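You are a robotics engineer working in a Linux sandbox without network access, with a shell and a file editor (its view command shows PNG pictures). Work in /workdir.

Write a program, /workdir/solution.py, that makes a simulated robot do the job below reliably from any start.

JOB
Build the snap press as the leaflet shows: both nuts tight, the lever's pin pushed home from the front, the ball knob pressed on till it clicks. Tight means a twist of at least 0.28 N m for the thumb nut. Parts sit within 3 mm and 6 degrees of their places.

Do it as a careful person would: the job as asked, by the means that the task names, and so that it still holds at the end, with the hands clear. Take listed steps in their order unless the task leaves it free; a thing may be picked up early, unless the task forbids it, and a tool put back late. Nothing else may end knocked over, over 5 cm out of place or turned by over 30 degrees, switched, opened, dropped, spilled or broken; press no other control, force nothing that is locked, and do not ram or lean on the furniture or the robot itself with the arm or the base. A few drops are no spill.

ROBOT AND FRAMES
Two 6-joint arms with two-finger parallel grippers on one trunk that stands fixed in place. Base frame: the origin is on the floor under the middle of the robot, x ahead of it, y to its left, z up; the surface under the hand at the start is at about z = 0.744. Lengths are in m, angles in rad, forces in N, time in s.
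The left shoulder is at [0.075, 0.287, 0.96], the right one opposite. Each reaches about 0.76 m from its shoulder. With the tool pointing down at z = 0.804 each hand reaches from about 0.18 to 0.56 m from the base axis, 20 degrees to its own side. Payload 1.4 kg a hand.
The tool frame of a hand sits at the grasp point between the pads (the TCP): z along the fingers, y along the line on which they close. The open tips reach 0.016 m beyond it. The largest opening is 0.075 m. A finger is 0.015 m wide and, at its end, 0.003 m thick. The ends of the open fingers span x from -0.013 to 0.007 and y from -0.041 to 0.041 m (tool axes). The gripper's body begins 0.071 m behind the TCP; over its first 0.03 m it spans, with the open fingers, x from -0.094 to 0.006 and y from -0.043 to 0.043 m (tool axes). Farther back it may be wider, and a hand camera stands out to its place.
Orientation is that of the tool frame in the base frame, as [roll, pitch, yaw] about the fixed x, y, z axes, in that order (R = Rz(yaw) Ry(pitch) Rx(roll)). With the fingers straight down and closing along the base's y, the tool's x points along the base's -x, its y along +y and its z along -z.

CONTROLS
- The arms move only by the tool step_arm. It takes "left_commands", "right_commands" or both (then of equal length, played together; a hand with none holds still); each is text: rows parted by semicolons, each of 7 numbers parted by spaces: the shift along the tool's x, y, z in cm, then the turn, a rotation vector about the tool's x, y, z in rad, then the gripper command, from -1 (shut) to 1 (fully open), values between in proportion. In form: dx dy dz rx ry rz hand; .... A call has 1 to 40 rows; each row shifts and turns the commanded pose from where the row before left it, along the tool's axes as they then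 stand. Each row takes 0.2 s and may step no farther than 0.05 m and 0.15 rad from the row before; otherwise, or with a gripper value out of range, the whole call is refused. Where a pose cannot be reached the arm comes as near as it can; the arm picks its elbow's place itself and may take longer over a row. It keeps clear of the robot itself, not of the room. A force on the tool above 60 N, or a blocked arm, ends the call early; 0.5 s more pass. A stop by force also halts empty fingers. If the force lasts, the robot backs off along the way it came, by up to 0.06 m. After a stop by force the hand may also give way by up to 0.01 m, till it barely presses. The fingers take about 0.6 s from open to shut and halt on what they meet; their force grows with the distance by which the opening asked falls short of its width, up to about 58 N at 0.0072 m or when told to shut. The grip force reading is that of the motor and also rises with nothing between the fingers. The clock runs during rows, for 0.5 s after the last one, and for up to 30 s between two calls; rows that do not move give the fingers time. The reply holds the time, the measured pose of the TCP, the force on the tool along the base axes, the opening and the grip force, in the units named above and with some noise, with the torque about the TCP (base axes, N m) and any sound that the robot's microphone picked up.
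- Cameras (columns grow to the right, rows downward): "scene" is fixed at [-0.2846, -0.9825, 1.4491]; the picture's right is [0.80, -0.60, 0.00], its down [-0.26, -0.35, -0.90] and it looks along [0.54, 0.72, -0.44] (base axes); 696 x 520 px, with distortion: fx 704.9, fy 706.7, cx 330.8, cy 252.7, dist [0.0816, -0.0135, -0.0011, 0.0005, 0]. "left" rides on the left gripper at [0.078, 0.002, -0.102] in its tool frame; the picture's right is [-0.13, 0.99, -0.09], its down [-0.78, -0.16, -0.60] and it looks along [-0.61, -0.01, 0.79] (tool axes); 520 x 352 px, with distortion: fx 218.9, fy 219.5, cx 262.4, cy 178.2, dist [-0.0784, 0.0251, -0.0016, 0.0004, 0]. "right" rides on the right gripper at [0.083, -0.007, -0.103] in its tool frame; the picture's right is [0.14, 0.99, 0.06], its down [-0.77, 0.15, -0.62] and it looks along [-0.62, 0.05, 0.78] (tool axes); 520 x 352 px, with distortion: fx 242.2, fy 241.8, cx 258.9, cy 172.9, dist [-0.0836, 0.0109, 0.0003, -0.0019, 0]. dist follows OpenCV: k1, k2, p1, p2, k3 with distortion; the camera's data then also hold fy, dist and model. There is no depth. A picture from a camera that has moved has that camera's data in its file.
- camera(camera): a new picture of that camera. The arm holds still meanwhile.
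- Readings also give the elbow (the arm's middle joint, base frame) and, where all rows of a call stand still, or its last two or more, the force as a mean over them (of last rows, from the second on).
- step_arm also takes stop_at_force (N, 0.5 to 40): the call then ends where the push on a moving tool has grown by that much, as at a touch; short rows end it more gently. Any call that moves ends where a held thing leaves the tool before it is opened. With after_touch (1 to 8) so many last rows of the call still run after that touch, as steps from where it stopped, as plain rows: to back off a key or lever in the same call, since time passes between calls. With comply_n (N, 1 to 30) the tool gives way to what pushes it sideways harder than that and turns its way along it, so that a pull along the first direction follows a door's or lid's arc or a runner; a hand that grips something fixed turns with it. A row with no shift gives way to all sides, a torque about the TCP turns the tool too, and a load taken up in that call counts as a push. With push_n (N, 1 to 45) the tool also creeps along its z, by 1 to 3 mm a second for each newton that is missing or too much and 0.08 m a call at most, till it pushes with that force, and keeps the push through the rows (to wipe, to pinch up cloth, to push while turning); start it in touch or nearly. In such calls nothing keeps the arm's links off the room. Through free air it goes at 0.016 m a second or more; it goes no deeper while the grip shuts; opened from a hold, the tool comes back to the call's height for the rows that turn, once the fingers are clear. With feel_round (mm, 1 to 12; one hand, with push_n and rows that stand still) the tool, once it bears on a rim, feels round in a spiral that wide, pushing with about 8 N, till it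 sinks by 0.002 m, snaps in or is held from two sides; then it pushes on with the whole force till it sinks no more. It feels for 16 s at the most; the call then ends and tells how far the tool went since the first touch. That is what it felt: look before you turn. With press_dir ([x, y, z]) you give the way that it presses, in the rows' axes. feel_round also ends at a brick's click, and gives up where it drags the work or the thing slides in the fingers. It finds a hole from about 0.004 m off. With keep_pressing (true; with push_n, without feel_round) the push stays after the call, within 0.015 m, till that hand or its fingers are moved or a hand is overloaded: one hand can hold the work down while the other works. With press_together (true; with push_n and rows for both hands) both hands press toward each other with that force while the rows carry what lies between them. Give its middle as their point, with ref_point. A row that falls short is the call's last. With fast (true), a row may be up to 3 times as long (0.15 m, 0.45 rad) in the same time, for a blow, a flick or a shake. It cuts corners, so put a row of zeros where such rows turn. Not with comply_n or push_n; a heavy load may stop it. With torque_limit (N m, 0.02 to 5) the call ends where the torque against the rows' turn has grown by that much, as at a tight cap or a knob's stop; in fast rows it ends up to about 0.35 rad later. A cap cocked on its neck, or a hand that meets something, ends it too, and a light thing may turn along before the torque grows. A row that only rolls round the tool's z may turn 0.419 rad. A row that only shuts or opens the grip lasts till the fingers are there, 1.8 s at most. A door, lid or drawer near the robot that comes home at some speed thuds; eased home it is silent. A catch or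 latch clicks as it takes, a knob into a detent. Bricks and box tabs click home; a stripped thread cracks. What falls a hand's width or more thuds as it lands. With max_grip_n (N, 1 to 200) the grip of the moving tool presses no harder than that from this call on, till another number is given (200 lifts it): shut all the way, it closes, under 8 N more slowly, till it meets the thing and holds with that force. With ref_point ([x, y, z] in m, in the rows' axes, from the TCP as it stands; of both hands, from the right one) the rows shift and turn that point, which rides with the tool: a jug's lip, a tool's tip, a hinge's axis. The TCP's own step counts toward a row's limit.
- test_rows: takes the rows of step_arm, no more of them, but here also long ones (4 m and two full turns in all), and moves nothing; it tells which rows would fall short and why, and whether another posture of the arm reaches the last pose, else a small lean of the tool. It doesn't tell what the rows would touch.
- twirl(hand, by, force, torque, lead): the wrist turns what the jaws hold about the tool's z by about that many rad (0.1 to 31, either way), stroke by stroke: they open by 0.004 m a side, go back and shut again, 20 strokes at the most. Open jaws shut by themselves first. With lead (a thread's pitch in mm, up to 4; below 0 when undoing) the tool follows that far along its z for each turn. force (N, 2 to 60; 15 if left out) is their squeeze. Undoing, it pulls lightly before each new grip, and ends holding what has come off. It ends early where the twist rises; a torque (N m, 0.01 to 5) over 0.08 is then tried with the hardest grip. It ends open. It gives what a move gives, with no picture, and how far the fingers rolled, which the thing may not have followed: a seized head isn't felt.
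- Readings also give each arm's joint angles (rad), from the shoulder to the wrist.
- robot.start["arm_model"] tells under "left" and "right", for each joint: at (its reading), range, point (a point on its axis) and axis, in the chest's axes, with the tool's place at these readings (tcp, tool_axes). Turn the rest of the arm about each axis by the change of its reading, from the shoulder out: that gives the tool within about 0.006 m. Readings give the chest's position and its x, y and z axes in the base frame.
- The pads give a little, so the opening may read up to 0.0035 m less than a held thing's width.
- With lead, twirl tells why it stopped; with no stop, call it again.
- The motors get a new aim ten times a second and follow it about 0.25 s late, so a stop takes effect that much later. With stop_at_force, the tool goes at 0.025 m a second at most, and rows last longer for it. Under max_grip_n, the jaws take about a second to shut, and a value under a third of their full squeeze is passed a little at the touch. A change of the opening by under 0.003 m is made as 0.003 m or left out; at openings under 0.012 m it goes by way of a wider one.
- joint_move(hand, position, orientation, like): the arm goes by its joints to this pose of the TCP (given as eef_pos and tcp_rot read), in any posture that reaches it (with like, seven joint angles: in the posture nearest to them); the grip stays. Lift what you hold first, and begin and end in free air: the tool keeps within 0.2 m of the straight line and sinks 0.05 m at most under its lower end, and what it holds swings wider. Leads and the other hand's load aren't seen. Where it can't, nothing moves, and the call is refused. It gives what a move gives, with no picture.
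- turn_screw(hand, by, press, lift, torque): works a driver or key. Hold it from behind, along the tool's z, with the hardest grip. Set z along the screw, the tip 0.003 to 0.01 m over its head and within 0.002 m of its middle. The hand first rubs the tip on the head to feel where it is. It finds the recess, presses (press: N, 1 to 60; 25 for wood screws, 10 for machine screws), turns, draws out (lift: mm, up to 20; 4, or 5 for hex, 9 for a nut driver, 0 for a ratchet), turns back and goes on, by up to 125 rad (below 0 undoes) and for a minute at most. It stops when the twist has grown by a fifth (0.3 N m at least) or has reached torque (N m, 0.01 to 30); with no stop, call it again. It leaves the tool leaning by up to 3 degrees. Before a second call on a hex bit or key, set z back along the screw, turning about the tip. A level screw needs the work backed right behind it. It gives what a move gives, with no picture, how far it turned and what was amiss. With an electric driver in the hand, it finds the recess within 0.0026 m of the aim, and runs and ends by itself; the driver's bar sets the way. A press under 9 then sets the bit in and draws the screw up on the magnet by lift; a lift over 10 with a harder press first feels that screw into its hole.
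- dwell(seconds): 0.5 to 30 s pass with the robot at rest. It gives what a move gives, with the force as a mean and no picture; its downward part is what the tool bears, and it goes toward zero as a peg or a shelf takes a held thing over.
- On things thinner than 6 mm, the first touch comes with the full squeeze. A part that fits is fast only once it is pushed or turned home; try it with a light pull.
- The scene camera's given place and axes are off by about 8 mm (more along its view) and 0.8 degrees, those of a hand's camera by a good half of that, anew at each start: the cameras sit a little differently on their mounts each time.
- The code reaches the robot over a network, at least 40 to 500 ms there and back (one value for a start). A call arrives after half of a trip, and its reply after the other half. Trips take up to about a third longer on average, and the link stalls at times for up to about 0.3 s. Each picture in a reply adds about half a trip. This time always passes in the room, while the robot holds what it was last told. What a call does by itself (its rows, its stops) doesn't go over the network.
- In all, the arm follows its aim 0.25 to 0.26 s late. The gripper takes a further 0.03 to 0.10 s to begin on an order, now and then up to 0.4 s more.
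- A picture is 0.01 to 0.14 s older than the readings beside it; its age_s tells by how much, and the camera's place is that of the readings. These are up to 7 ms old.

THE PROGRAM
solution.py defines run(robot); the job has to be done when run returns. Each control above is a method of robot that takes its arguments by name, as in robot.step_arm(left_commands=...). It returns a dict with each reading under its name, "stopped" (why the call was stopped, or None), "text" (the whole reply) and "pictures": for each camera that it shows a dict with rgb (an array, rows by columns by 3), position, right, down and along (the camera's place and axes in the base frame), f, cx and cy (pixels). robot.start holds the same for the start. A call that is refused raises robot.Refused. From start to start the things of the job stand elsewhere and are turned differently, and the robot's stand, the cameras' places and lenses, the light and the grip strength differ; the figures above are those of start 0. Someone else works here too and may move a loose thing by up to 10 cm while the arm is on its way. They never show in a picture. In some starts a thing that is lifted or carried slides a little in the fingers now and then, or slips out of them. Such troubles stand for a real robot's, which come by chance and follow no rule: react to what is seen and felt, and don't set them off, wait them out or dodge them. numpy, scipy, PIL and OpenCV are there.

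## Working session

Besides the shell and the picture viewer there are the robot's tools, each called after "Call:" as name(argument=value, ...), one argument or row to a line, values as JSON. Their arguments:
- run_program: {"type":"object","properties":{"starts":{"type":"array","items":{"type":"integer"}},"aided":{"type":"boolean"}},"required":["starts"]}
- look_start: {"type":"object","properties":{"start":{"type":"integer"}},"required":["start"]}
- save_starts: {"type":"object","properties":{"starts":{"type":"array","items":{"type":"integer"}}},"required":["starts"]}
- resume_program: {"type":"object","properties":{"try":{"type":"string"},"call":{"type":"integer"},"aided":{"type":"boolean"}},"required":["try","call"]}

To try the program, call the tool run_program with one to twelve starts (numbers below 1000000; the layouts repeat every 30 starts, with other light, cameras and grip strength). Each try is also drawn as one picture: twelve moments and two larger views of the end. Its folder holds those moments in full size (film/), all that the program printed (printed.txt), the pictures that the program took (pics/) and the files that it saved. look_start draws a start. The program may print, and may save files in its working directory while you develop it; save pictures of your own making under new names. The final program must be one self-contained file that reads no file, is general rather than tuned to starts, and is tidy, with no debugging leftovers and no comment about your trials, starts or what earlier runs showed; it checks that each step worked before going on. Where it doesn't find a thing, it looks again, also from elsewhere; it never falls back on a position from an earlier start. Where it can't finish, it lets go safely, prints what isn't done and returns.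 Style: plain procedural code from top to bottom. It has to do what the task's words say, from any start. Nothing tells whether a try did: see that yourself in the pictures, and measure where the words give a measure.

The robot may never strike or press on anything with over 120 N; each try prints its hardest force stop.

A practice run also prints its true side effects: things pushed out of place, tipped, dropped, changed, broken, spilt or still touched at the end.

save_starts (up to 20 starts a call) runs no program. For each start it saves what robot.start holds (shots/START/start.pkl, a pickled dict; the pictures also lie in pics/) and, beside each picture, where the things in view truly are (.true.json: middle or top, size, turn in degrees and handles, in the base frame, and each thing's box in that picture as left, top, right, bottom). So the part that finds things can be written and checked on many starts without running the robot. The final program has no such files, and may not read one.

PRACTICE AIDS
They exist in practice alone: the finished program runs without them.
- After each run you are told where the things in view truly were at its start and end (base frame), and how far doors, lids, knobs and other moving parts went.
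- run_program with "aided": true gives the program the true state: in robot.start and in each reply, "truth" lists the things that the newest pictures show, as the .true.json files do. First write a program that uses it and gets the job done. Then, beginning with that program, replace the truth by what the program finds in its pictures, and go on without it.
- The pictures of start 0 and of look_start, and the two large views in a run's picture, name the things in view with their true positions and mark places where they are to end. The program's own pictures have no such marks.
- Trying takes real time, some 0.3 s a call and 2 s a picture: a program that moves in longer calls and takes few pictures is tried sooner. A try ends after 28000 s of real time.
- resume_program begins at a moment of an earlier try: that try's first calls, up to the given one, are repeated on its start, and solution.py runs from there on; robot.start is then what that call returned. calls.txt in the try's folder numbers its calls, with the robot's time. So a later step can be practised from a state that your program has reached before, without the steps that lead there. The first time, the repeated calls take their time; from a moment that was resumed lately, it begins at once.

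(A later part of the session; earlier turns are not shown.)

Call:
run_program(
  starts=[79,63,65,67,68,69,70,71,72,73,74,75],
)

```text
start 79: the program ran to its end; ended at 2041 s after 915 calls; force stops 0; side effects: none; picture: runs/043_start79/film.png
truly, at the start (base frame, m): die table middle [0.548, 0.378, 0.744], turned 134.0 degrees; edge fence middle [0.571, -0.246, 0.751], turned 23.0 degrees; lower die middle [0.444, -0.184, 0.771], turned -29.0 degrees; return spring middle [0.369, -0.136, 0.784], turned -92.0 degrees; return spring middle [0.365, -0.243, 0.784], turned -92.0 degrees; guide bar middle [0.27, 0.263, 0.762], turned 80.0 degrees; ram middle [0.464, -0.292, 0.789], turned 166.0 degrees; press head middle [0.513, 0.403, 0.779], turned -72.0 degrees; press lever middle [0.34, 0.3, 0.765], turned -92.0 degrees; pivot pin middle [0.454, -0.238, 0.766], turned 40.0 degrees; thumb nut middle [0.367, -0.189, 0.767], turned -147.0 degrees; thumb nut middle [0.363, -0.296, 0.767], turned 72.0 degrees; ball knob middle [0.286, -0.218, 0.752], turned -109.0 degrees; peg board middle [0.366, -0.216, 0.751], turned -92.0 degrees; pin rack middle [0.454, -0.238, 0.755], turned -79.0 degrees; tension disc middle [0.355, -0.46, 0.764], turned -106.0 degrees
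truly, at the end (base frame, m): die table middle [0.384, 0.044, 0.761], turned 91.0 degrees; edge fence middle [0.422, 0.045, 0.768], turned 92.0 degrees; lower die middle [0.385, 0.044, 0.767], turned 169.0 degrees; return spring middle [0.387, -0.022, 0.779], turned 93.0 degrees; return spring middle [0.383, 0.11, 0.779], turned -40.0 degrees; guide bar middle [0.385, 0.044, 0.808], turned 91.0 degrees; ram middle [0.385, 0.044, 0.831], turned -131.0 degrees; press head middle [0.385, 0.044, 0.864], turned -88.0 degrees; press lever middle [0.282, -0.05, 0.746], turned 91.0 degrees; pivot pin middle [0.54, -0.193, 0.746], turned 92.0 degrees; thumb nut middle [0.383, 0.111, 0.856], turned 102.0 degrees; thumb nut middle [0.386, -0.022, 0.856], turned 72.0 degrees; ball knob middle [0.286, -0.218, 0.752], turned -109.0 degrees; parts board middle [0.339, 0.267, 0.747], turned -92.0 degrees; tension disc middle [0.355, -0.46, 0.764], turned -106.0 degrees; peg board middle [0.366, -0.216, 0.751], turned -92.0 degrees
the pin cannot be fitted
1989

start 63: the program ran to its end; ended at 1470 s after 852 calls; force stops 0; side effects: none; picture: runs/043_start63/film.png
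truly, at the start (base frame, m): die table middle [0.322, 0.197, 0.757], turned -96.0 degrees; edge fence middle [0.345, -0.054, 0.763], turned -124.0 degrees; lower die middle [0.51, -0.117, 0.784], turned -6.0 degrees; return spring middle [0.428, -0.086, 0.798], turned -86.0 degrees; return spring middle [0.435, -0.196, 0.798], turned -86.0 degrees; guide bar middle [0.288, 0.389, 0.774], turned -76.0 degrees; ram middle [0.534, -0.228, 0.803], turned -112.0 degrees; press head middle [0.392, 0.152, 0.796], turned -75.0 degrees; press lever middle [0.369, 0.434, 0.776], turned -76.0 degrees; pivot pin middle [0.522, -0.172, 0.779], turned -71.0 degrees; thumb nut middle [0.431, -0.141, 0.78], turned 23.0 degrees; thumb nut middle [0.438, -0.251, 0.78], turned -114.0 degrees; ball knob middle [0.367, -0.126, 0.765], turned -81.0 degrees; peg board middle [0.433, -0.168, 0.764], turned -86.0 degrees; tension disc middle [0.422, -0.383, 0.775], turned -82.0 degrees; pin rack middle [0.522, -0.172, 0.767], turned -78.0 degrees
truly, at the end (base frame, m): die table middle [0.441, 0.102, 0.774], turned -84.0 degrees; edge fence middle [0.479, 0.106, 0.781], turned 96.0 degrees; lower die middle [0.441, 0.102, 0.78], turned -29.0 degrees; return spring middle [0.448, 0.034, 0.792], turned -120.0 degrees; return spring middle [0.435, 0.171, 0.792], turned -54.0 degrees; guide bar middle [0.441, 0.103, 0.822], turned 96.0 degrees; ram middle [0.442, 0.103, 0.846], turned -69.0 degrees; press head middle [0.441, 0.103, 0.88], turned -84.0 degrees; press lever middle [0.437, 0.153, 0.896], turned 93.0 degrees; pivot pin middle [0.438, 0.079, 0.898], turned -84.0 degrees; thumb nut middle [0.434, 0.171, 0.872], turned 0.0 degrees; thumb nut middle [0.448, 0.034, 0.872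], turned -1.0 degrees; ball knob middle [0.429, 0.229, 0.893], turned 1.0 degrees; tension disc middle [0.422, -0.383, 0.775], turned -82.0 degrees; cone spring middle [0.429, -0.436, 0.78], turned -82.0 degrees; felt washer middle [0.479, -0.375, 0.774], turned -82.0 degrees
BUILT
1337

start 65: the program ran to its end; ended at 1751 s after 876 calls; force stops 0; side effects: none; picture: runs/043_start65/film.png
truly, at the start (base frame, m): die table middle [0.73, 0.428, 0.744], turned 178.0 degrees; edge fence middle [0.337, -0.399, 0.75], turned 130.0 degrees; lower die middle [0.516, -0.176, 0.77], turned 54.0 degrees; return spring middle [0.434, -0.167, 0.784], turned -95.0 degrees; return spring middle [0.424, -0.274, 0.784], turned -95.0 degrees; guide bar middle [0.395, 0.351, 0.76], turned 92.0 degrees; ram middle [0.521, -0.287, 0.789], turned -22.0 degrees; press head middle [0.429, 0.157, 0.765], turned -151.0 degrees; press lever middle [0.478, 0.368, 0.762], turned -92.0 degrees; pivot pin middle [0.519, -0.231, 0.765], turned 46.0 degrees; thumb nut middle [0.429, -0.221, 0.766], turned -55.0 degrees; thumb nut middle [0.419, -0.328, 0.766], turned -78.0 degrees; ball knob middle [0.338, -0.164, 0.752], turned -51.0 degrees; tension disc middle [0.382, -0.505, 0.764], turned -39.0 degrees; felt washer middle [0.42, -0.457, 0.764], turned -39.0 degrees; cone spring middle [0.427, -0.541, 0.77], turned -39.0 degrees
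truly, at the end (base frame, m): die table middle [0.485, 0.046, 0.761], turned -93.0 degrees; edge fence middle [0.523, 0.045, 0.767], turned -94.0 degrees; lower die middle [0.485, 0.046, 0.767], turned 31.0 degrees; return spring middle [0.48, -0.021, 0.778], turned 94.0 degrees; return spring middle [0.49, 0.113, 0.778], turned -52.0 degrees; guide bar middle [0.485, 0.046, 0.808], turned -94.0 degrees; ram middle [0.485, 0.046, 0.831], turned 7.0 degrees; press head middle [0.485, 0.047, 0.864], turned -94.0 degrees; press lever middle [0.489, 0.095, 0.88], turned 95.0 degrees; pivot pin middle [0.479, 0.024, 0.882], turned -94.0 degrees; thumb nut middle [0.489, 0.113, 0.856], turned -75.0 degrees; thumb nut middle [0.481, -0.021, 0.856], turned -51.0 degrees; ball knob middle [0.494, 0.17, 0.877], turned -14.0 degrees; felt washer middle [0.42, -0.457, 0.764], turned -39.0 degrees; tension disc middle [0.382, -0.505, 0.764], turned -39.0 degrees; peg board middle [0.427, -0.248, 0.751], turned -95.0 degrees
BUILT
1549

start 67: the program ran to its end; ended at 1488 s after 936 calls; force stops 0; side effects: none; picture: runs/043_start67/film.png
truly, at the start (base frame, m): die table middle [0.662, 0.275, 0.753], turned 56.0 degrees; edge fence middle [0.654, -0.359, 0.759], turned 123.0 degrees; lower die middle [0.462, -0.236, 0.78], turned -166.0 degrees; return spring middle [0.369, -0.174, 0.793], turned -82.0 degrees; return spring middle [0.384, -0.281, 0.793], turned -82.0 degrees; guide bar middle [0.353, 0.273, 0.77], turned 84.0 degrees; ram middle [0.47, -0.347, 0.798], turned 118.0 degrees; press head middle [0.348, 0.079, 0.774], turned 55.0 degrees; press lever middle [0.45, 0.298, 0.773], turned 154.0 degrees; pivot pin middle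 [0.466, -0.292, 0.775], turned -85.0 degrees; thumb nut middle [0.377, -0.228, 0.775], turned 47.0 degrees; thumb nut middle [0.391, -0.335, 0.775], turned -118.0 degrees; ball knob middle [0.325, -0.29, 0.761], turned -89.0 degrees; peg board middle [0.38, -0.255, 0.76], turned -82.0 degrees; parts board middle [0.453, 0.287, 0.755], turned -84.0 degrees; pin rack middle [0.466, -0.292, 0.763], turned -86.0 degrees
truly, at the end (base frame, m): die table middle [0.448, 0.004, 0.77], turned 86.0 degrees; edge fence middle [0.486, 0.001, 0.776], turned -93.0 degrees; lower die middle [0.449, 0.004, 0.776], turned 179.0 degrees; return spring middle [0.453, 0.071, 0.788], turned -40.0 degrees; return spring middle [0.444, -0.063, 0.788], turned 1.0 degrees; guide bar middle [0.449, 0.004, 0.817], turned 86.0 degrees; ram middle [0.449, 0.004, 0.84], turned 165.0 degrees; press head middle [0.448, 0.005, 0.874], turned -94.0 degrees; press lever middle [0.452, 0.053, 0.89], turned 86.0 degrees; pivot pin middle [0.441, -0.018, 0.892], turned -94.0 degrees; thumb nut middle [0.444, -0.064, 0.866], turned 158.0 degrees; thumb nut middle [0.453, 0.071, 0.866], turned 20.0 degrees; ball knob middle [0.457, 0.129, 0.886], turned -6.0 degrees; tension disc middle [0.377, -0.454, 0.774], turned -119.0 degrees; peg board middle [0.381, -0.255, 0.76], turned -82.0 degrees; cone spring middle [0.348, -0.507, 0.781], turned -119.0 degrees
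BUILT
1430

start 68: the program ran to its end; ended at 2439 s after 1544 calls; force stops 0; side effects: none; picture: runs/043_start68/film.png
truly, at the start (base frame, m): die table middle [0.638, 0.301, 0.752], turned -10.0 degrees; edge fence middle [0.593, -0.4, 0.758], turned -149.0 degrees; lower die middle [0.502, -0.235, 0.78], turned -93.0 degrees; return spring middle [0.422, -0.182, 0.794], turned -105.0 degrees; return spring middle [0.394, -0.289, 0.794], turned -105.0 degrees; guide bar middle [0.341, 0.297, 0.769], turned 89.0 degrees; ram middle [0.513, -0.35, 0.798], turned -127.0 degrees; press head middle [0.634, 0.298, 0.788], turned -109.0 degrees; press lever middle [0.433, 0.298, 0.772], turned 110.0 degrees; pivot pin middle [0.508, -0.292, 0.774], turned -154.0 degrees; thumb nut middle [0.408, -0.236, 0.775], turned 44.0 degrees; thumb nut middle [0.379, -0.343, 0.775], turned -123.0 degrees; ball knob middle [0.308, -0.218, 0.76], turned -87.0 degrees; peg board middle [0.401, -0.263, 0.759], turned -105.0 degrees; pin rack middle [0.508, -0.292, 0.763], turned -85.0 degrees; tension disc middle [0.394, -0.499, 0.77], turned -120.0 degrees
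truly, at the end (base frame, m): die table middle [0.455, -0.021, 0.77], turned 89.0 degrees; lower die middle [0.455, -0.021, 0.776], turned -86.0 degrees; return spring middle [0.456, 0.049, 0.788], turned -84.0 degrees; return spring middle [0.454, -0.091, 0.788], turned -25.0 degrees; guide bar middle [0.455, -0.022, 0.818], turned -91.0 degrees; ram middle [0.455, -0.021, 0.842], turned -99.0 degrees; press head middle [0.455, -0.02, 0.877], turned -91.0 degrees; press lever middle [0.456, 0.03, 0.893], turned 97.0 degrees; pivot pin middle [0.448, -0.044, 0.895], turned 89.0 degrees; thumb nut middle [0.456, 0.048, 0.868], turned 119.0 degrees; thumb nut middle [0.454, -0.09, 0.868], turned 33.0 degrees; ball knob middle [0.458, 0.108, 0.89], turned -4.0 degrees; peg board middle [0.401, -0.262, 0.759], turned -105.0 degrees; parts board middle [0.425, 0.28, 0.754], turned -91.0 degrees; tension disc middle [0.394, -0.499, 0.77], turned -120.0 degrees; cone spring middle [0.367, -0.545, 0.776], turned -120.0 degrees
BUILT
2551

start 69: the program ran to its end; ended at 2057 s after 1132 calls; force stops 0; side effects: none; picture: runs/043_start69/film.png
truly, at the start (base frame, m): die table middle [0.677, 0.37, 0.75], turned -116.0 degrees; edge fence middle [0.615, -0.344, 0.756], turned 72.0 degrees; lower die middle [0.528, -0.193, 0.777], turned -48.0 degrees; return spring middle [0.456, -0.166, 0.791], turned -102.0 degrees; return spring middle [0.433, -0.274, 0.791], turned -102.0 degrees; guide bar middle [0.368, 0.259, 0.766], turned -52.0 degrees; ram middle [0.526, -0.307, 0.796], turned -179.0 degrees; press head middle [0.629, 0.412, 0.771], turned 48.0 degrees; press lever middle [0.451, 0.307, 0.769], turned 178.0 degrees; pivot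 pin middle [0.527, -0.25, 0.772], turned -34.0 degrees; thumb nut middle [0.445, -0.22, 0.773], turned -29.0 degrees; thumb nut middle [0.421, -0.328, 0.773], turned 87.0 degrees; ball knob middle [0.342, -0.138, 0.758], turned -55.0 degrees; tension disc middle [0.409, -0.458, 0.77], turned -74.0 degrees; cone spring middle [0.426, -0.514, 0.776], turned -74.0 degrees; peg board middle [0.447, -0.478, 0.758], turned -74.0 degrees
truly, at the end (base frame, m): die table middle [0.483, 0.021, 0.767], turned -90.0 degrees; edge fence middle [0.523, 0.02, 0.774], turned -90.0 degrees; lower die middle [0.484, 0.02, 0.773], turned -57.0 degrees; return spring middle [0.483, -0.048, 0.785], turned -132.0 degrees; return spring middle [0.484, 0.09, 0.785], turned -70.0 degrees; guide bar middle [0.484, 0.02, 0.816], turned -91.0 degrees; ram middle [0.484, 0.021, 0.84], turned -127.0 degrees; press head middle [0.484, 0.021, 0.874], turned -91.0 degrees; press lever middle [0.483, 0.071, 0.89], turned 92.0 degrees; pivot pin middle [0.477, -0.002, 0.892], turned -90.0 degrees; thumb nut middle [0.484, 0.09, 0.866], turned -38.0 degrees; thumb nut middle [0.483, -0.049, 0.866], turned 152.0 degrees; ball knob middle [0.483, 0.149, 0.887], turned -9.0 degrees; tension disc middle [0.409, -0.458, 0.77], turned -74.0 degrees; parts board middle [0.456, 0.296, 0.751], turned -74.0 degrees; felt washer middle [0.469, -0.441, 0.77], turned -74.0 degrees
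BUILT
1877

start 70: the program ran to its end; ended at 2075 s after 1291 calls; force stops 0; side effects: press lever is still touched; press pin is still touched; picture: runs/043_start70/film.png
truly, at the start (base frame, m): die table middle [0.712, 0.332, 0.746], turned 93.0 degrees; edge fence middle [0.365, -0.336, 0.752], turned 91.0 degrees; lower die middle [0.565, -0.145, 0.773], turned 119.0 degrees; return spring middle [0.469, -0.201, 0.786], turned -92.0 degrees; return spring middle [0.465, -0.306, 0.786], turned -92.0 degrees; guide bar middle [0.413, 0.243, 0.763], turned 75.0 degrees; ram middle [0.571, -0.253, 0.79], turned -134.0 degrees; press head middle [0.568, 0.198, 0.785], turned 80.0 degrees; press lever middle [0.512, 0.271, 0.766], turned -98.0 degrees; pivot pin middle [0.568, -0.199, 0.767], turned 107.0 degrees; thumb nut middle [0.467, -0.254, 0.768], turned 153.0 degrees; thumb nut middle [0.463, -0.358, 0.768], turned 17.0 degrees; ball knob middle [0.385, -0.23, 0.754], turned -131.0 degrees; cone spring middle [0.444, -0.535, 0.771], turned -98.0 degrees; tension disc middle [0.451, -0.481, 0.765], turned -98.0 degrees; peg board middle [0.476, -0.512, 0.754], turned -98.0 degrees
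truly, at the end (base frame, m): die table middle [0.523, 0.004, 0.763], turned 87.0 degrees; edge fence middle [0.56, 0.002, 0.769], turned -93.0 degrees; lower die middle [0.523, 0.004, 0.769], turned -154.0 degrees; return spring middle [0.527, 0.069, 0.78], turned -66.0 degrees; return spring middle [0.52, -0.062, 0.78], turned -121.0 degrees; guide bar middle [0.523, 0.004, 0.809], turned -93.0 degrees; ram middle [0.524, 0.004, 0.831], turned -120.0 degrees; press head middle [0.524, 0.003, 0.864], turned -93.0 degrees; press lever middle [0.318, 0.26, 1.008], turned -5.0 degrees; pivot pin middle [0.43, -0.279, 0.922], turned -21.0 degrees; thumb nut middle [0.527, 0.069, 0.856], turned -160.0 degrees; thumb nut middle [0.52, -0.061, 0.856], turned 127.0 degrees; ball knob middle [0.385, -0.23, 0.754], turned -131.0 degrees; peg board middle [0.465, -0.28, 0.753], turned -93.0 degrees; pin rack middle [0.562, -0.2, 0.757], turned -88.0 degrees; tension disc middle [0.451, -0.481, 0.765], turned -98.0 degrees
the pin cannot be fitted
1881

start 71: the program ran to its end; ended at 1777 s after 998 calls; force stops 0; side effects: none; picture: runs/043_start71/film.png
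truly, at the start (base frame, m): die table middle [0.464, 0.17, 0.737], turned 179.0 degrees; edge fence middle [0.453, -0.435, 0.743], turned -156.0 degrees; lower die middle [0.497, -0.199, 0.764], turned 19.0 degrees; return spring middle [0.425, -0.199, 0.778], turned -99.0 degrees; return spring middle [0.406, -0.307, 0.778], turned -99.0 degrees; guide bar middle [0.341, 0.349, 0.753], turned -67.0 degrees; ram middle [0.487, -0.313, 0.783], turned 38.0 degrees; press head middle [0.61, 0.387, 0.759], turned -20.0 degrees; press lever middle [0.424, 0.334, 0.755], turned -102.0 degrees; pivot pin middle [0.492, -0.256, 0.759], turned -151.0 degrees; thumb nut middle [0.416, -0.253, 0.76], turned -68.0 degrees; thumb nut middle [0.397, -0.362, 0.76], turned 171.0 degrees; ball knob middle [0.342, -0.113, 0.745], turned -126.0 degrees; peg board middle [0.411, -0.28, 0.744], turned -99.0 degrees; pin rack middle [0.492, -0.256, 0.748], turned -95.0 degrees; tension disc middle [0.397, -0.521, 0.756], turned -94.0 degrees
truly, at the end (base frame, m): die table middle [0.463, 0.009, 0.755], turned 91.0 degrees; edge fence middle [0.501, 0.009, 0.761], turned -89.0 degrees; lower die middle [0.462, 0.009, 0.761], turned 0.0 degrees; return spring middle [0.463, -0.061, 0.772], turned 61.0 degrees; return spring middle [0.462, 0.077, 0.772], turned -52.0 degrees; guide bar middle [0.463, 0.009, 0.803], turned 91.0 degrees; ram middle [0.463, 0.008, 0.826], turned 65.0 degrees; press head middle [0.463, 0.009, 0.861], turned -90.0 degrees; press lever middle [0.462, 0.058, 0.876], turned 99.0 degrees; pivot pin middle [0.457, -0.015, 0.879], turned 91.0 degrees; thumb nut middle [0.462, 0.077, 0.852], turned -81.0 degrees; thumb nut middle [0.463, -0.06, 0.852],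 turned -153.0 degrees; ball knob middle [0.46, 0.136, 0.873], turned 0.0 degrees; peg board middle [0.411, -0.28, 0.744], turned -100.0 degrees; parts board middle [0.423, 0.311, 0.739], turned -102.0 degrees; tension disc middle [0.397, -0.521, 0.756], turned -94.0 degrees
BUILT
1642

start 72: the program ran to its end; ended at 1937 s after 1005 calls; force stops 0; side effects: none; picture: runs/043_start72/film.png
truly, at the start (base frame, m): die table middle [0.68, 0.392, 0.752], turned -156.0 degrees; edge fence middle [0.586, -0.218, 0.759], turned -148.0 degrees; lower die middle [0.497, -0.048, 0.78], turned -62.0 degrees; return spring middle [0.401, -0.078, 0.794], turned -90.0 degrees; return spring middle [0.4, -0.19, 0.794], turned -90.0 degrees; guide bar middle [0.331, 0.452, 0.77], turned -97.0 degrees; ram middle [0.475, -0.161, 0.799], turned 53.0 degrees; press head middle [0.551, 0.487, 0.76], turned 152.0 degrees; press lever middle [0.408, 0.447, 0.773], turned -117.0 degrees; pivot pin middle [0.486, -0.105, 0.775], turned -31.0 degrees; thumb nut middle [0.4, -0.134, 0.776], turned 123.0 degrees; thumb nut middle [0.4, -0.245, 0.776], turned 137.0 degrees; ball knob middle [0.315, -0.092, 0.761], turned -79.0 degrees; cone spring middle [0.379, -0.402, 0.776], turned -126.0 degrees; tension nut middle [0.424, -0.436, 0.774], turned -126.0 degrees; tension disc middle [0.409, -0.36, 0.77], turned -126.0 degrees
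truly, at the end (base frame, m): die table middle [0.441, 0.11, 0.77], turned 91.0 degrees; edge fence middle [0.479, 0.11, 0.777], turned -90.0 degrees; lower die middle [0.44, 0.111, 0.776], turned -34.0 degrees; return spring middle [0.441, 0.041, 0.788], turned -64.0 degrees; return spring middle [0.44, 0.18, 0.788], turned -36.0 degrees; guide bar middle [0.44, 0.11, 0.819], turned 90.0 degrees; ram middle [0.441, 0.11, 0.843], turned 74.0 degrees; press head middle [0.44, 0.109, 0.878], turned -90.0 degrees; press lever middle [0.439, 0.16, 0.894], turned 87.0 degrees; pivot pin middle [0.435, 0.086, 0.896], turned 90.0 degrees; thumb nut middle [0.44, 0.18, 0.869], turned -55.0 degrees; thumb nut middle [0.441, 0.041, 0.869], turned 5.0 degrees; ball knob middle [0.438, 0.238, 0.89], turned -3.0 degrees; cone spring middle [0.379, -0.402, 0.776], turned -126.0 degrees; tension disc middle [0.409, -0.36, 0.77], turned -126.0 degrees; tension nut middle [0.424, -0.436, 0.774], turned -126.0 degrees
BUILT
1782

start 73: the program ran to its end; ended at 1367 s after 769 calls; force stops 0; side effects: none; picture: runs/043_start73/film.png
truly, at the start (base frame, m): die table middle [0.671, 0.377, 0.749], turned -109.0 degrees; edge fence middle [0.682, -0.312, 0.755], turned 104.0 degrees; lower die middle [0.497, -0.109, 0.776], turned -121.0 degrees; return spring middle [0.401, -0.155, 0.79], turned -90.0 degrees; return spring middle [0.4, -0.265, 0.79], turned -90.0 degrees; guide bar middle [0.339, 0.322, 0.766], turned 89.0 degrees; ram middle [0.51, -0.222, 0.795], turned -66.0 degrees; press head middle [0.584, 0.416, 0.778], turned 129.0 degrees; press lever middle [0.415, 0.337, 0.768], turned -91.0 degrees; pivot pin middle [0.503,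 -0.165, 0.771], turned -68.0 degrees; thumb nut middle [0.4, -0.21, 0.772], turned -33.0 degrees; thumb nut middle [0.399, -0.32, 0.772], turned 164.0 degrees; ball knob middle [0.324, -0.152, 0.757], turned -98.0 degrees; cone spring middle [0.334, -0.464, 0.776], turned -141.0 degrees; tension nut middle [0.375, -0.513, 0.773], turned -141.0 degrees; tension disc middle [0.38, -0.426, 0.769], turned -141.0 degrees
truly, at the end (base frame, m): die table middle [0.463, 0.083, 0.766], turned 87.0 degrees; edge fence middle [0.501, 0.081, 0.773], turned 87.0 degrees; lower die middle [0.464, 0.083, 0.772], turned -127.0 degrees; return spring middle [0.468, 0.152, 0.784], turned -65.0 degrees; return spring middle [0.46, 0.015, 0.784], turned -120.0 degrees; guide bar middle [0.439, 0.23, 0.748], turned -1.0 degrees; ram middle [0.51, -0.222, 0.795], turned -66.0 degrees; press head middle [0.363, -0.02, 0.77], turned -33.0 degrees; press lever middle [0.409, 0.349, 0.764], turned 33.0 degrees; pivot pin middle [0.503, -0.165, 0.771], turned -68.0 degrees; thumb nut middle [0.4, -0.21, 0.772], turned -33.0 degrees; thumb nut middle [0.399, -0.32, 0.772], turned 164.0 degrees; ball knob middle [0.324, -0.152, 0.757], turned -98.0 degrees; tension disc middle [0.38, -0.426, 0.769], turned -141.0 degrees; cone spring middle [0.334, -0.464, 0.776], turned -141.0 degrees; peg board middle [0.4, -0.237, 0.756], turned -90.0 degrees
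the guide bar cannot be fitted
1308

start 74: the program ran to its end; ended at 2243 s after 1223 calls; force stops 0; side effects: none; picture: runs/043_start74/film.png
truly, at the start (base frame, m): die table middle [0.59, 0.374, 0.747], turned 68.0 degrees; edge fence middle [0.581, -0.231, 0.753], turned 169.0 degrees; lower die middle [0.446, -0.085, 0.774], turned -128.0 degrees; return spring middle [0.356, -0.09, 0.787], turned -88.0 degrees; return spring middle [0.359, -0.198, 0.787], turned -88.0 degrees; guide bar middle [0.299, 0.4, 0.765], turned 72.0 degrees; ram middle [0.441, -0.197, 0.792], turned 59.0 degrees; press head middle [0.483, 0.446, 0.784], turned 136.0 degrees; press lever middle [0.379, 0.397, 0.766], turned -95.0 degrees; pivot pin middle [0.443, -0.141, 0.768], turned 176.0 degrees; thumb nut middle [0.357, -0.144, 0.769], turned 91.0 degrees; thumb nut middle [0.36, -0.252, 0.769], turned 56.0 degrees; ball knob middle [0.274, -0.124, 0.755], turned 147.0 degrees; peg board middle [0.358, -0.171, 0.754], turned -88.0 degrees; pin rack middle [0.443, -0.141, 0.757], turned -93.0 degrees; tension disc middle [0.369, -0.378, 0.765], turned -109.0 degrees
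truly, at the end (base frame, m): die table middle [0.398, 0.082, 0.764], turned -91.0 degrees; edge fence middle [0.436, 0.082, 0.77], turned -91.0 degrees; lower die middle [0.398, 0.083, 0.77], turned -87.0 degrees; return spring middle [0.397, 0.016, 0.782], turned -133.0 degrees; return spring middle [0.399, 0.15, 0.782], turned 154.0 degrees; guide bar middle [0.398, 0.082, 0.812], turned -91.0 degrees; ram middle [0.399, 0.082, 0.835], turned 83.0 degrees; press head middle [0.399, 0.083, 0.869], turned -91.0 degrees; press lever middle [0.4, 0.132, 0.884], turned 93.0 degrees; pivot pin middle [0.393, 0.059, 0.887], turned 89.0 degrees; thumb nut middle [0.399, 0.151, 0.86], turned 49.0 degrees; thumb nut middle [0.397, 0.015, 0.86], turned 121.0 degrees; ball knob middle [0.401, 0.208, 0.881], turned 4.0 degrees; tension disc middle [0.369, -0.378, 0.765], turned -109.0 degrees; cone spring middle [0.351, -0.429, 0.771], turned -109.0 degrees; felt washer middle [0.423, -0.397, 0.765], turned -109.0 degrees
BUILT
2197

start 75: the program ran to its end; ended at 1782 s after 963 calls; force stops 0; side effects: press lever is still touched; press pin is still touched; picture: runs/043_start75/film.png
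truly, at the start (base frame, m): die table middle [0.501, 0.249, 0.749], turned 2.0 degrees; edge fence middle [0.667, -0.208, 0.756], turned -164.0 degrees; lower die middle [0.511, -0.106, 0.777], turned -175.0 degrees; return spring middle [0.408, -0.04, 0.791], turned -85.0 degrees; return spring middle [0.418, -0.151, 0.791], turned -85.0 degrees; guide bar middle [0.33, 0.402, 0.765], turned 92.0 degrees; ram middle [0.5, -0.221, 0.796], turned 141.0 degrees; press head middle [0.39, 0.238, 0.779], turned -169.0 degrees; press lever middle [0.413, 0.46, 0.768], turned -73.0 degrees; pivot pin middle [0.506, -0.163, 0.772], turned 27.0 degrees; thumb nut middle [0.413, -0.095, 0.773], turned -151.0 degrees; thumb nut middle [0.422, -0.206, 0.773], turned -84.0 degrees; ball knob middle [0.34, -0.07, 0.758], turned 161.0 degrees; tension disc middle [0.392, -0.381, 0.771], turned -42.0 degrees; cone spring middle [0.437, -0.421, 0.777], turned -42.0 degrees; felt washer middle [0.435, -0.333, 0.771], turned -42.0 degrees
truly, at the end (base frame, m): die table middle [0.448, 0.119, 0.767], turned -89.0 degrees; edge fence middle [0.487, 0.12, 0.774], turned -89.0 degrees; lower die middle [0.449, 0.119, 0.773], turned 169.0 degrees; return spring middle [0.45, 0.05, 0.785], turned 178.0 degrees; return spring middle [0.448, 0.189, 0.785], turned 155.0 degrees; guide bar middle [0.449, 0.12, 0.816], turned -89.0 degrees; ram middle [0.449, 0.12, 0.84], turned 168.0 degrees; press head middle [0.448, 0.12, 0.875], turned -89.0 degrees; press lever middle [0.252, 0.272, 1.007], turned 171.0 degrees; pivot pin middle [0.303, -0.338, 1.007], turned -92.0 degrees; thumb nut middle [0.448, 0.189, 0.866], turned 110.0 degrees; thumb nut middle [0.45, 0.05, 0.866], turned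 -167.0 degrees; ball knob middle [0.34, -0.07, 0.758], turned 161.0 degrees; tension disc middle [0.392, -0.381, 0.771], turned -42.0 degrees; felt washer middle [0.435, -0.333, 0.771], turned -42.0 degrees; cone spring middle [0.437, -0.421, 0.777], turned -42.0 degrees
the pin cannot be fitted
1921
```

```bash
cd /workdir; for s in 79 70 75; do echo "== $s"; awk '/CHECKPOINT.*10 pin/{f=1} f' runs/043_start$s/log.txt | grep -v "^   look\|^       \[" | cut -c1-110 | uniq -c | head -48; done
```

```text
== 79
      1 CHECKPOINT 701 10 pin t=1298
      1 pick pin right 1.5 skew 0
      1 Trying again: the pin is not where it was
      1 find_near pin [0.03 0.03 0.07 0.04 0.08 0.08] [ 0.447 -0.236  0.773] [0. 0. 1.]
      1 confirm pin [0.64 0.61] [-108.2 -260.3  -72.    27.1   86.6   25.1]
      1 confirm pin [0.6] [-108.1 -260.   -71.9   27.    86.4   25.2]
      1 pick pin right 1.8 skew 0
      1 grip pin right w 16.5 16.0 s 0.944 [-0.5 -0.6  0.7]
      1 carry pin 0.9
      1 pick lever left 0.4 skew 0
      1 grip lever left w 9.4 9.1 s 0.944 [-1.1 -0.9 -0.6]
      1 carry lever 0.1
      1 entered lever 1
      1    [761]  right hand out of reach, approached as far as the arm can: row 5 (row 5: the arm would meet the robo
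      1 Trying again: the right arm was stopped
      1 carry pin 0.9
      1 entered lever 1
      1    [766]  right hand out of reach, approached as far as the arm can: row 19 (row 19: the arm would meet the ro
      1 Trying again: the right arm was stopped
      1 aside pin 1000
      1 confirm pin [0.18] [-108.1 -260.   -71.9   27.3   86.6   25. ]
      1 find_near pin [0.12 0.11 0.11 0.11 0.12 0.03] [ 0.519 -0.187  0.742] [0.103 0.656 0.748]
      1 confirm pin [0.31 0.68] [-146.  -210.6 -148.7   33.8   80.6  -20.8]
      1 find_near pin [0.1  0.09 0.1  0.09 0.1  0.02] [ 0.526 -0.194  0.748] [ 0.     1.    -0.001]
      1 confirm pin [0.59 0.5  0.49] [-133.2 -219.9 -154.     1.2   -1.1  -90.2]
      1 confirm pin [0.42] [-134.1 -218.7 -153.7    0.7   -1.   -90.1]
      1 find_near pin [0.11 0.1  0.1  0.1  0.1  0.02] [ 0.526 -0.193  0.748] [ 0.     0.988 -0.154]
      1 confirm pin [0.55 0.53 0.4  0.43 0.53] [-134.2 -219.  -153.9    1.4   -2.9  -89.6]
      1 confirm pin [0.26] [-134.2 -219.  -153.9    1.4   -2.9  -89.6]
      1 find_near pin [0.09 0.08 0.08 0.08 0.08 0.02] [ 0.526 -0.191  0.749] [0.    1.    0.001]
      1 confirm pin [0.58 0.49 0.48 0.43 0.56 0.39 0.63 0.42 0.54 0.48 0.58] [-134.6 -218.7 -153.8    2.    -0.2  -90.
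      1 confirm pin [0.44] [-134.8 -218.5 -153.7    1.8    0.2  -90.1]
      1 find_near pin [0.05 0.05 0.04 0.05 0.04 0.02] [ 0.364 -0.049  0.856] [-0.286  0.885 -0.366]
      1 find_near pin [0. 0. 0. 0. 0. 0.] [0.272 0.019 0.748] [0.    0.995 0.095]
      1 find_near pin [0.03 0.03 0.03 0.03 0.05 0.02] [0.421 0.123 0.84 ] [0.075 0.952 0.296]
      1 aside lever 3.9
      1 confirm lever [0.72] [-105.8 -138.6 -134.5   -0.5    0.8   -0.4]
      1 Trying again: the pin is not to be seen
      1 find_near pin [0.12 0.12 0.1  0.1  0.11 0.02] [ 0.525 -0.191  0.747] [0.    0.999 0.046]
      1 confirm pin [0.52 0.57] [-134.4 -215.7 -152.6   -0.9    1.7  -90. ]
      1 confirm pin [0.5] [-135.2 -216.2 -153.2   -0.2    0.5  -90.1]
      1 find_near pin [0.11 0.1  0.11 0.1  0.1  0.03] [ 0.52  -0.188  0.74 ] [0.179 0.483 0.857]
      1 confirm pin [0.34 0.57] [-141.1 -213.  -152.5   22.    72.2  -12.9]
      1 confirm pin [0.27] [-141.1 -213.  -152.5   22.    72.2  -12.9]
      1 find_near pin [0.14 0.14 0.13 0.13 0.13 0.03] [ 0.526 -0.192  0.746] [ 0.     0.999 -0.053]
      1 confirm pin [0.41 0.42 0.5  0.4 ] [-134.3 -216.3 -154.     2.3   -4.6  -90.6]
      1 confirm pin [0.45] [-133.9 -216.8 -154.1    2.1   -4.6  -90.6]
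      1 pick pin left inf skew 0
== 70
      1 CHECKPOINT 1151 10 pin t=1819
      1 pick pin right 1.3 skew 0
      1 grip pin right w 16.2 15.4 s 0.927 [5.6 1.8 1. ]
      1 slid? pin [0.39] [0.49 0.55]
      1 Trying again: the pin has turned in the fingers
      1 carry pin 0.3
      1 pick lever left 1.9 skew 0
      1    [1175]  right hand out of reach, approached as far as the arm can: row 24 (row 24: joint 4 at its end (1 is
      1 grip lever left w 9.3 9.0 s 0.927 [ 0.5 -0.2  1.1]
      1 carry lever 0.2
      1 entered lever 1
      1    place [-0.7  3.3  0.4  0.2  0.1  0.6]
      1    place [-0.3  2.4  0.9  0.3  0.3  0.4]
      1    place [-0.4  2.2  0.1  0.3  0.4  0.4]
      1    place [-0.3  2.3  0.2  0.4  1.1  0.4]
      1    place [-0.4  2.8  0.4  0.3  0.7  0.5]
      1    place [-0.4  2.7 -0.1  0.3  0.9  0.6]
      1    place [-0.4  2.9  0.   0.3  1.   0.6]
      1    place [-0.4  2.9  0.   0.3  1.2  0.8]
      1 Trying again: the lever does not go home
      1 carry pin 0.3
      1 carry lever 1.8
      1 entered lever 1
      1    place [-0.6  2.9  0.5 -0.1  0.4 -0. ]
      1    place [-0.8  2.7  0.1 -0.   0.3 -0. ]
      1    place [-0.1  3.  -0.1  0.4  0.4  0.1]
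      1    place [-0.   3.   0.3  0.3  0.5  0.2]
      1    place [0.  3.2 0.3 0.3 0.6 0.3]
      1    place [-0.2  3.1  0.1  0.1  0.6  0.5]
      2    place [-0.1  3.4  0.3  0.4  0.8  0.6]
      1 Trying again: the lever does not go home
      1 aside pin 1000
      1    [1275]  right hand out of reach, approached as far as the arm can: row 23 (row 23: joint 4 at its end (1 is
      1 Trying again: the right arm was stopped
      1 carry pin 0.3
      1 carry lever 3.2
      1 aside lever 1000
      1    [1276]  right hand out of reach, approached as far as the arm can: row 2 (row 2: joint 4 at its end (1 is a
      1 Trying again: the right arm was stopped
      1 carry pin 0.3
      1 carry lever 4.7
      1 aside lever 1000
      1    [1277]  right hand out of reach, approached as far as the arm can: row 3 (row 3: joint 4 at its end (1 is a
      1 Trying again: the right arm was stopped
      1 carry pin 0.3
      1 carry lever 6.2
      1 aside lever 1000
      1 aside pin 1000
== 75
      1 CHECKPOINT 754 10 pin t=1360
      1 pick pin right 1.0 skew 0
      1 grip pin right w 17.3 16.4 s 0.988 [-2.3 -1.1 -0.8]
      1 carry pin 0.3
      1 pick lever left 3.6 skew 0
      1 grip lever left w 9.9 9.5 s 0.988 [0.3 0.9 0.2]
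      1 carry lever inf
      1 aside lever 3.3
      1 confirm lever [0.5] [-136.7  130.  -139.3   -0.5    0.1  -59.8]
      1 pick lever left 1.9 skew 0
      1 grip lever left w 9.9 9.5 s 0.987 [-1.1  1.4  0.1]
      1 carry lever 0.2
      1 slid? lever [0.55 0.38] [0.56 0.56]
      1 entered lever 1
      1 slid? lever [0.66 0.38] [0.62 0.57]
      1    place [-1.  -0.3  6.7 -1.2  0.4 -0.1]
      1 slid? lever [0.66 0.26] [0.56 0.53]
      1    place [ 0.7 -1.2  5.3 -0.2  0.5  0.8]
      1 slid? lever [0.66 0.2 ] [0.53 0.54]
      1    place [ 0.9  0.8  7.6 -5.4 -0.8  0.2]
      1 slid? lever [0.64 0.28] [0.56 0.66]
      1    place [ 1.6  1.7  8.6 -4.3 -4.1  1.1]
      1 slid? lever [0.59 0.17] [0.48 0.51]
      1    place [ 0.8  0.1  5.8 -0.3  0.3 -0. ]
      1 slid? lever [0.64 0.31] [0.57 0.51]
      1    place [ 0.8 -0.7  4.5 -0.3  0.  -0.2]
      1 slid? lever [0.62 0.3 ] [0.56 0.51]
      1    place [ 0.9 -0.4  3.6 -0.8 -0.  -0.1]
      1 slid? lever [0.62 0.32] [0.57 0.51]
      1    place [ 1.2 -0.5  3.8 -1.2 -0.3  0.1]
      1 Trying again: the lever does not go home
      1 carry pin 0.3
      1 carry lever 1.7
      1 slid? lever [0.66 0.38] [0.62 0.55]
      1 slid? lever [0.61 0.34] [0.57 0.57]
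      1 entered lever 1
      1 slid? lever [0.64 0.23] [0.54 0.62]
      1    place [ 1.3  2.2  7.5 -4.8 -2.1 -0.8]
      1 slid? lever [0.51 0.26] [0.49 0.51]
      1 Trying again: the lever has turned in the fingers
      1 carry pin 0.3
      1 carry lever inf
      1 aside lever 1000
      1 aside pin 1000
      1    [945]  right hand out of reach, approached as far as the arm can: row 20 (row 20: joint 4 at its end (1 is 
      1 Trying again: the right arm was stopped
      1 aside pin 1000
      1    [946]  right hand out of reach, approached as far as the arm can: row 2 (row 2: joint 4 at its end (1 is at
```

```bash
cd /workdir; awk '/CHECKPOINT.*5 guide/{f=1} f' runs/043_start73/log.txt | grep -v "^   look\|^       \[" | cut -c1-120 | head -70
```

```text
CHECKPOINT 323 5 guide bar t=474
pick guide bar left 0.5 skew 0
grip guide bar left w 29.2 29.2 s 0.974 [-0.3 -0.8  0.6]
carry guide bar 0.1
   [337] stopped in row 16 (left hand): the held thing left the tool; the commanded pose is now the measured one heard: 
Trying again: the guide bar slipped out
find_near guide bar [0.44 0.38 0.38 0.38 0.38] [0.44  0.231 0.738] [ 0.018 -0.02   1.   ]
confirm guide bar [0.91 0.84] [-32.8 145.  -68.   -0.   -0.5  92.2]
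confirm guide bar [0.66] [-33.1 145.8 -67.3  -0.3  -0.2  92.4]
find_near guide bar [0.28 0.28 0.25 0.25 0.25] [0.44  0.231 0.74 ] [ 0.024 -0.001  1.   ]
confirm guide bar [0.72 0.68] [-33.6 145.  -66.   -0.5  -0.5 -87.9]
confirm guide bar [0.85] [-33.3 145.1 -66.4  -0.3  -0.2 -87.8]
find_near lever [0.19 0.25 0.18 0.22 0.15] [0.382 0.413 0.764] [-0.999 -0.003  0.037]
confirm lever [0.59 0.59] [ 370.9  243.9  -21.5 -110.7   27.6  112.2]
confirm lever [0.7] [ 371.   243.6  -21.4 -111.3   27.6  111. ]
pick lever left 28.3 skew 0
grip lever left w 17.5 17.0 s 0.974 [-0.1 -0.8  0.9]
aside lever 1000
confirm lever [0.66] [ 370.7  244.4  -21.4 -111.4   27.9  111.4]
pick guide bar left inf skew 0
Trying again: no grasp reaches the guide bar
find_near guide bar [0.33 0.32 0.29 0.29 0.3 ] [0.44  0.231 0.74 ] [ 0.012 -0.     1.   ]
confirm guide bar [0.8  0.85] [-33.6 144.4 -67.   -0.5  -0.3 -87.8]
confirm guide bar [0.67] [-33.4 144.6 -66.6  -0.4  -0.1 -87.8]
find_near lever [0.22 0.24 0.16 0.2  0.21] [0.382 0.413 0.764] [-1.     0.005  0.016]
confirm lever [0.66 0.67] [ 371.7  244.2  -21.4 -111.7   27.5  111.5]
confirm lever [0.64] [ 371.1  244.4  -20.7 -111.8   27.6  111.3]
pick lever left 28.3 skew 0
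grip lever left w 17.5 17.0 s 0.974 [-1.2  0.4  0.6]
aside lever 1000
confirm lever [0.68] [ 370.7  245.6  -20.8 -111.6   27.6  111.3]
pick guide bar left inf skew 0
Trying again: no grasp reaches the guide bar
find_near guide bar [0.35 0.29 0.32 0.32 0.32] [0.441 0.231 0.74 ] [-0.003 -0.015  1.   ]
confirm guide bar [0.79 0.75] [-32.2 144.5 -67.    0.1   0.3 -87.9]
confirm guide bar [0.78] [-32.7 144.7 -66.1   0.2   0.5 -87.8]
find_near lever [0.27 0.14 0.15 0.17 0.19] [0.38  0.413 0.764] [-0.999  0.    -0.04 ]
confirm lever [0.77 0.6 ] [ 370.   245.7  -20.9 -114.3   28.4  109.8]
confirm lever [0.67] [ 370.2  245.5  -21.2 -113.8   28.   109.9]
pick lever left 28.3 skew 0
grip lever left w 17.5 17.3 s 0.974 [-0.1  0.5 -0.2]
aside lever 1000
confirm lever [0.69] [ 370.8  245.7  -21.2 -113.5   28.   110.1]
pick guide bar left inf skew 0
Trying again: no grasp reaches the guide bar
find_near guide bar [0.33 0.34 0.29 0.3  0.29] [0.44  0.231 0.74 ] [-0.016 -0.008  1.   ]
confirm guide bar [0.8  0.75] [-32.8 145.8 -66.    0.4   0.5 -88. ]
confirm guide bar [0.67] [-33.1 144.8 -66.7   0.3   0.2 -88. ]
find_near lever [0.2  0.27 0.25 0.25 0.18] [0.379 0.413 0.764] [-1.    -0.    -0.009]
confirm lever [0.61 0.64] [ 369.6  246.6  -21.4 -114.3   28.3  110.2]
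confirm lever [0.65] [ 369.7  246.5  -21.7 -113.6   27.7  110.6]
pick lever left 28.3 skew 0
grip lever left w 17.5 17.3 s 0.974 [0.5 0.2 0.1]
aside lever 1000
confirm lever [0.69] [ 370.3  246.1  -21.5 -113.2   27.6  110.8]
pick guide bar left inf skew 0
Trying again: no grasp reaches the guide bar
find_near guide bar [0.34 0.34 0.3  0.27 0.31] [0.439 0.232 0.74 ] [-0.001 -0.01   1.   ]
confirm guide bar [0.74 0.73] [-33.1 145.5 -66.1  -0.   -0.1  92.2]
confirm guide bar [0.85] [-33.4 145.7 -66.2  -0.   -0.1  92.2]
find_near lever [0.29 0.27 0.24 0.26 0.23] [0.379 0.413 0.766] [-0.998 -0.004 -0.069]
confirm lever [0.62 0.64] [ 370.4  246.2  -20.8 -114.9   27.9  110. ]
confirm lever [0.64] [ 370.2  246.7  -20.6 -114.3   27.2  110. ]
pick lever left 28.3 skew 0
grip lever left w 17.5 17.3 s 0.974 [-0.5  0.5  0.5]
aside lever 1000
confirm lever [0.66] [ 370.1  246.9  -20.8 -114.    27.8  110.3]
pick guide bar left inf skew 0
Trying again: no grasp reaches the guide bar
find_near guide bar [0.3  0.35 0.3  0.31 0.27] [0.44  0.232 0.74 ] [0.004 0.005 1.   ]
```

```bash
cd /workdir; grep -h "^   \[761\]\|^   \[766\]" runs/043_start79/log.txt | cut -c1-330; grep -h "^   \[1175\]\|^   \[1275\]" runs/043_start70/log.txt | cut -c1-330; sed -n '1275,1277p' runs/043_start70/calls.txt | cut -c1-300; sed -n 85,161p src/a_geometry.py; cat tools/why.py; cat tools/mm.py; grep -n "^def " tools/lib.py
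```

```text
   [761]  right hand out of reach, approached as far as the arm can: row 5 (row 5: the arm would meet the robot's body; short by 0.017 m and 0.017 rad)
   [766]  right hand out of reach, approached as far as the arm can: row 19 (row 19: the arm would meet the robot's body; short by 0.011 m and 0.052 rad)
   [1175]  right hand out of reach, approached as far as the arm can: row 24 (row 24: joint 4 at its end (1 is at the shoulder); short by 0.008 m and 0.035 rad)
   [1275]  right hand out of reach, approached as far as the arm can: row 23 (row 23: joint 4 at its end (1 is at the shoulder); short by 0.012 m and 0.087 rad)
1275 1987.0 s step_arm
1276 1990.8 s step_arm
1277 1995.0 s step_arm
        chosen.append(merit.argmax())
        merit[length(marks - marks[chosen[-1]]) < 1] = -1
    return chosen


def pointing(yaw=0.0, pitch=0.0, roll=0.0):
    """A tool that points down, then leans by pitch towards the heading yaw (degrees)."""
    return turn(EZ, yaw) @ turn(EY, 180 - np.asarray(pitch)) @ turn(EZ, roll)


# ---------------------------------------------------------------- the arms

FOOT = {'left': np.array([0.06, 0.3, 0.96]), 'right': np.array([0.06, -0.3, 0.96])}
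LINKS = np.array([[0, 0, 0], [0.02, 0, 0], [0, 0, 0.264], [0.245, 0, 0.06], [0.0739, 0, 0], [0, 0, 0]])
AXES = np.array([EZ, EY, EY, EY, EZ, EX])
FLANGE = shift(0.1664, 0, -0.044) @ turn(EY, 90)
LOWEST = np.array([-2.5, -1.535, -1.535, -1.535, -1.535, -2.059])
HIGHEST = np.array([2.5, 2.059, 1.483, 1.535, 1.535, 2.059])
STRETCHED = -np.arctan2(0.245, 0.06)
STIFFNESS = np.array([80, 80, 80, 10, 10, 10])
FRICTION = np.array([0.0055, 0.011, 0.008, 0.004, 0.004, 0.006])
OPEN = 0.075


def joint_frames(hand, joints):
    """The frames of the six joints and of the tool."""
    steps = pose(LINKS, joints[..., None] * AXES)
    frames = [pose(FOOT[hand]) @ steps[..., 0, :, :]]
    for k in range(1, 6):
        frames.append(frames[-1] @ steps[..., k, :, :])
    return frames + [frames[-1] @ FLANGE]


def tool_at(hand, joints):
    return joint_frames(hand, joints)[6]


def joints_for(hand, tool):
    """The joint angles that reach a tool pose; out of reach, the elbow comes out stretched."""
    wrist = tool @ inverse(FLANGE)
    place = wrist[..., :3, 3] - FOOT[hand]
    q1 = np.arctan2(place[..., 1], place[..., 0])
    rest = turn(EZ, -q1 / DEG) @ wrist
    pitch = np.arctan2(-rest[..., 2, 0], rest[..., 0, 0])
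    q5 = np.arcsin(np.clip(rest[..., 1, 0], -1, 1))
    q6 = np.arctan2(-rest[..., 1, 2], rest[..., 1, 1])
    out = length(place[..., :2]) - LINKS[1, 0] - LINKS[4, 0] * np.cos(pitch)
    up = place[..., 2] + LINKS[4, 0] * np.sin(pitch)
    upper, fore = length(LINKS[2:4])
    bend = np.arccos(np.clip((out ** 2 + up ** 2 - upper ** 2 - fore ** 2) / (2 * upper * fore), -1, 1))
    q2 = np.arctan2(out, up) - np.arctan2(fore * np.sin(bend), upper + fore * np.cos(bend))
    q3 = bend + STRETCHED
    return np.stack([q1, q2, q3, pitch - q2 - q3, q5, q6], -1)


def room_to_move(joints):
    """The angle left before a joint meets its stop or the elbow is all but stretched."""
    stops = np.minimum(joints - LOWEST, HIGHEST - joints).min(-1)
    return np.minimum(stops, (joints[..., 2] - STRETCHED - 0.3) / 2)


def jacobian(hand, joints):
    frames = np.array(joint_frames(hand, joints))
    axes = np.einsum('kij,kj->ki', frames[:6, :3, :3], AXES)
    return np.hstack([np.cross(axes, frames[6, :3, 3] - frames[:6, :3, 3]), axes]).T


def weight_torques(hand, joints):
    frames = np.array(joint_frames(hand, joints))
    at = frames[:, :3, 3]
    masses = ((1, 1.2, (at[1] + at[2]) / 2), (2, 0.85, (at[2] + at[3]) / 2), (3, 0.45, at[4]), (5, 1.0, (at[5] + at[6]) / 2))
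    moments = np.zeros((6, 3))
    for link, mass, centre in masses:
        moments[:link + 1] += np.cross(centre - at[:link + 1], -9.81 * mass * EZ)
    return np.einsum('kij,kj,ki->k', frames[:6, :3, :3], AXES, moments)


from top import *
import collections
def put(h,q): arms[h]['joints']=q; correct(np.zeros(len(state['spread'])))
def upto(i,name):
    load(i)
    for h in HANDS: put(h,PARKED[h]); arms[h]['opening']=0
    for n in list(SEATS)[:list(SEATS).index(name)-(name=='pin')]: things[n]['frame']=seat_of(n)
def blocker(hand,q,op,name):
    c,r=arm_beads(hand,q[None],np.array([op]),[name]); g=gaps_of(hand,q[None],np.array([op]),[name],PARKED[OTHER[hand]][None])[0][0]; k=g.argmin()
    who=[n for n in present() if n!=name and gaps_to_room(c,r,[name,n])[0,k]>g[k]+1e-6]
    if gaps_to_room(c,r,[name])[0,k]>g[k]+1e-6: who=['arm']
    nf=2*len(FINGER_BEADS); part='finger' if k<nf else 'palm' if k<nf+len(PALM_BEADS) else 'cam' if k<nf+len(PALM_BEADS)+5 else 'wrist' if k<nf+len(PALM_BEADS)+9 else 'fore'
    return g[k],(who or ['room'])[0]+'/'+part
def why(name,hand,frame,lift):
    G,W,C=grasps_of(name,hand); T=((frame@PINCHES[kind_of(name)][0])[None]@G[:,None]); W=np.broadcast_to(W[:,None],T.shape[:2]).ravel(); T=T.reshape(-1,4,4)
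    st=[T,backed_off(T,.035),pose(lift)@T]; Q=np.array([joints_wanted(hand,s) for s in st]); room=room_to_move(Q).min(0); room[T[:,2,2]>.3]=-9
    ok=np.flatnonzero(room>0)
    if not len(ok): return 'no reach %.2f %s'%(room.max(),Q[0,room.argmax()].round(1))
    g=np.array([gaps_of(hand,q[ok],W[ok]+.01,[name],PARKED[OTHER[hand]][None])[0].min(1) for q in Q]); o=np.argsort(-g.min(0))[:25]
    B=[blocker(hand,Q[g[:,k].argmin(),ok[k]],W[ok[k]]+.01,name) for k in o]
    d={}
    for a,b in B: d.setdefault(b,round(float(a*1000),1))
    free=ok[g.min(0)>0]
    return '%d reach %d free(grasps %s) %s'%(len(ok),len(free),sorted(set((free//len(PINCHES[kind_of(name)][0])).tolist()))[:12],d)
def both(i,n):
    upto(i,n); print(i,n,frame_of(n)[:3,3])
    for h in HANDS: print('  ',h,'pick',why(n,h,frame_of(n),lift_for(n))); print('        seat',why(n,h,seat_of(n),seat_of(n)[:3,2]*(SEATS[n][2][0]+10)*MM))
"""mm.py RUN scale cols [crop x0,y0,x1,y1] n n n : montage of annotated pictures"""
import sys,glob,cv2,numpy as np
run,k,cols=sys.argv[1],float(sys.argv[2]),int(sys.argv[3]); a=sys.argv[4:]; crop=None; ims=[]
for x in a:
    if ',' in x: crop=eval(x); continue
    if '_start' in x: run=x; continue
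    f=min(glob.glob('/workdir/runs/%s/a[0-9]*.jpg'%run),key=lambda f:abs(int(f[-9:-5])-int(x))) if x.isdigit() else '/workdir/runs/%s/%s'%(run,x); im=cv2.imread(f)
    if crop: im=im[crop[1]:crop[3],crop[0]:crop[2]]
    im=cv2.resize(im,None,fx=k,fy=k,interpolation=cv2.INTER_AREA if k<1 else cv2.INTER_CUBIC); cv2.putText(im,x,(3,13),0,.45,(0,255,0)); ims.append(im)
while len(ims)%cols: ims.append(ims[0]*0)
cv2.imwrite('/workdir/view/a.png',np.vstack([np.hstack(ims[i:i+cols]) for i in range(0,len(ims),cols)]))
5:def tile(ims,n,path='/workdir/view/a.png'):
9:def survey_shots(i): return pickle.load(open('/workdir/survey/%d.pkl'%i,'rb'))
10:def readpose(r,h): return pose(r[h+'_eef_pos'],Rotation.from_euler('xyz',r[h+'_tcp_rot']).as_rotvec())
11:def campose(p):
13:def truth_of(S):
19:def draw(shot,k=2,names=None,extra=None):
29:def fake_begin(S):
31:def plot(series,w=520,h=260,title=''):
38:def ckpt(run,n):
41:def picture(path):
43:def loadshot(run,n):
47:def replay(run,c,ns):
53:def dots(s,names,k=.6):
59:def after(run,n0,ns):
65:def closeup(s,name,half=32,k=5,marks=True,gain=1.0):
```

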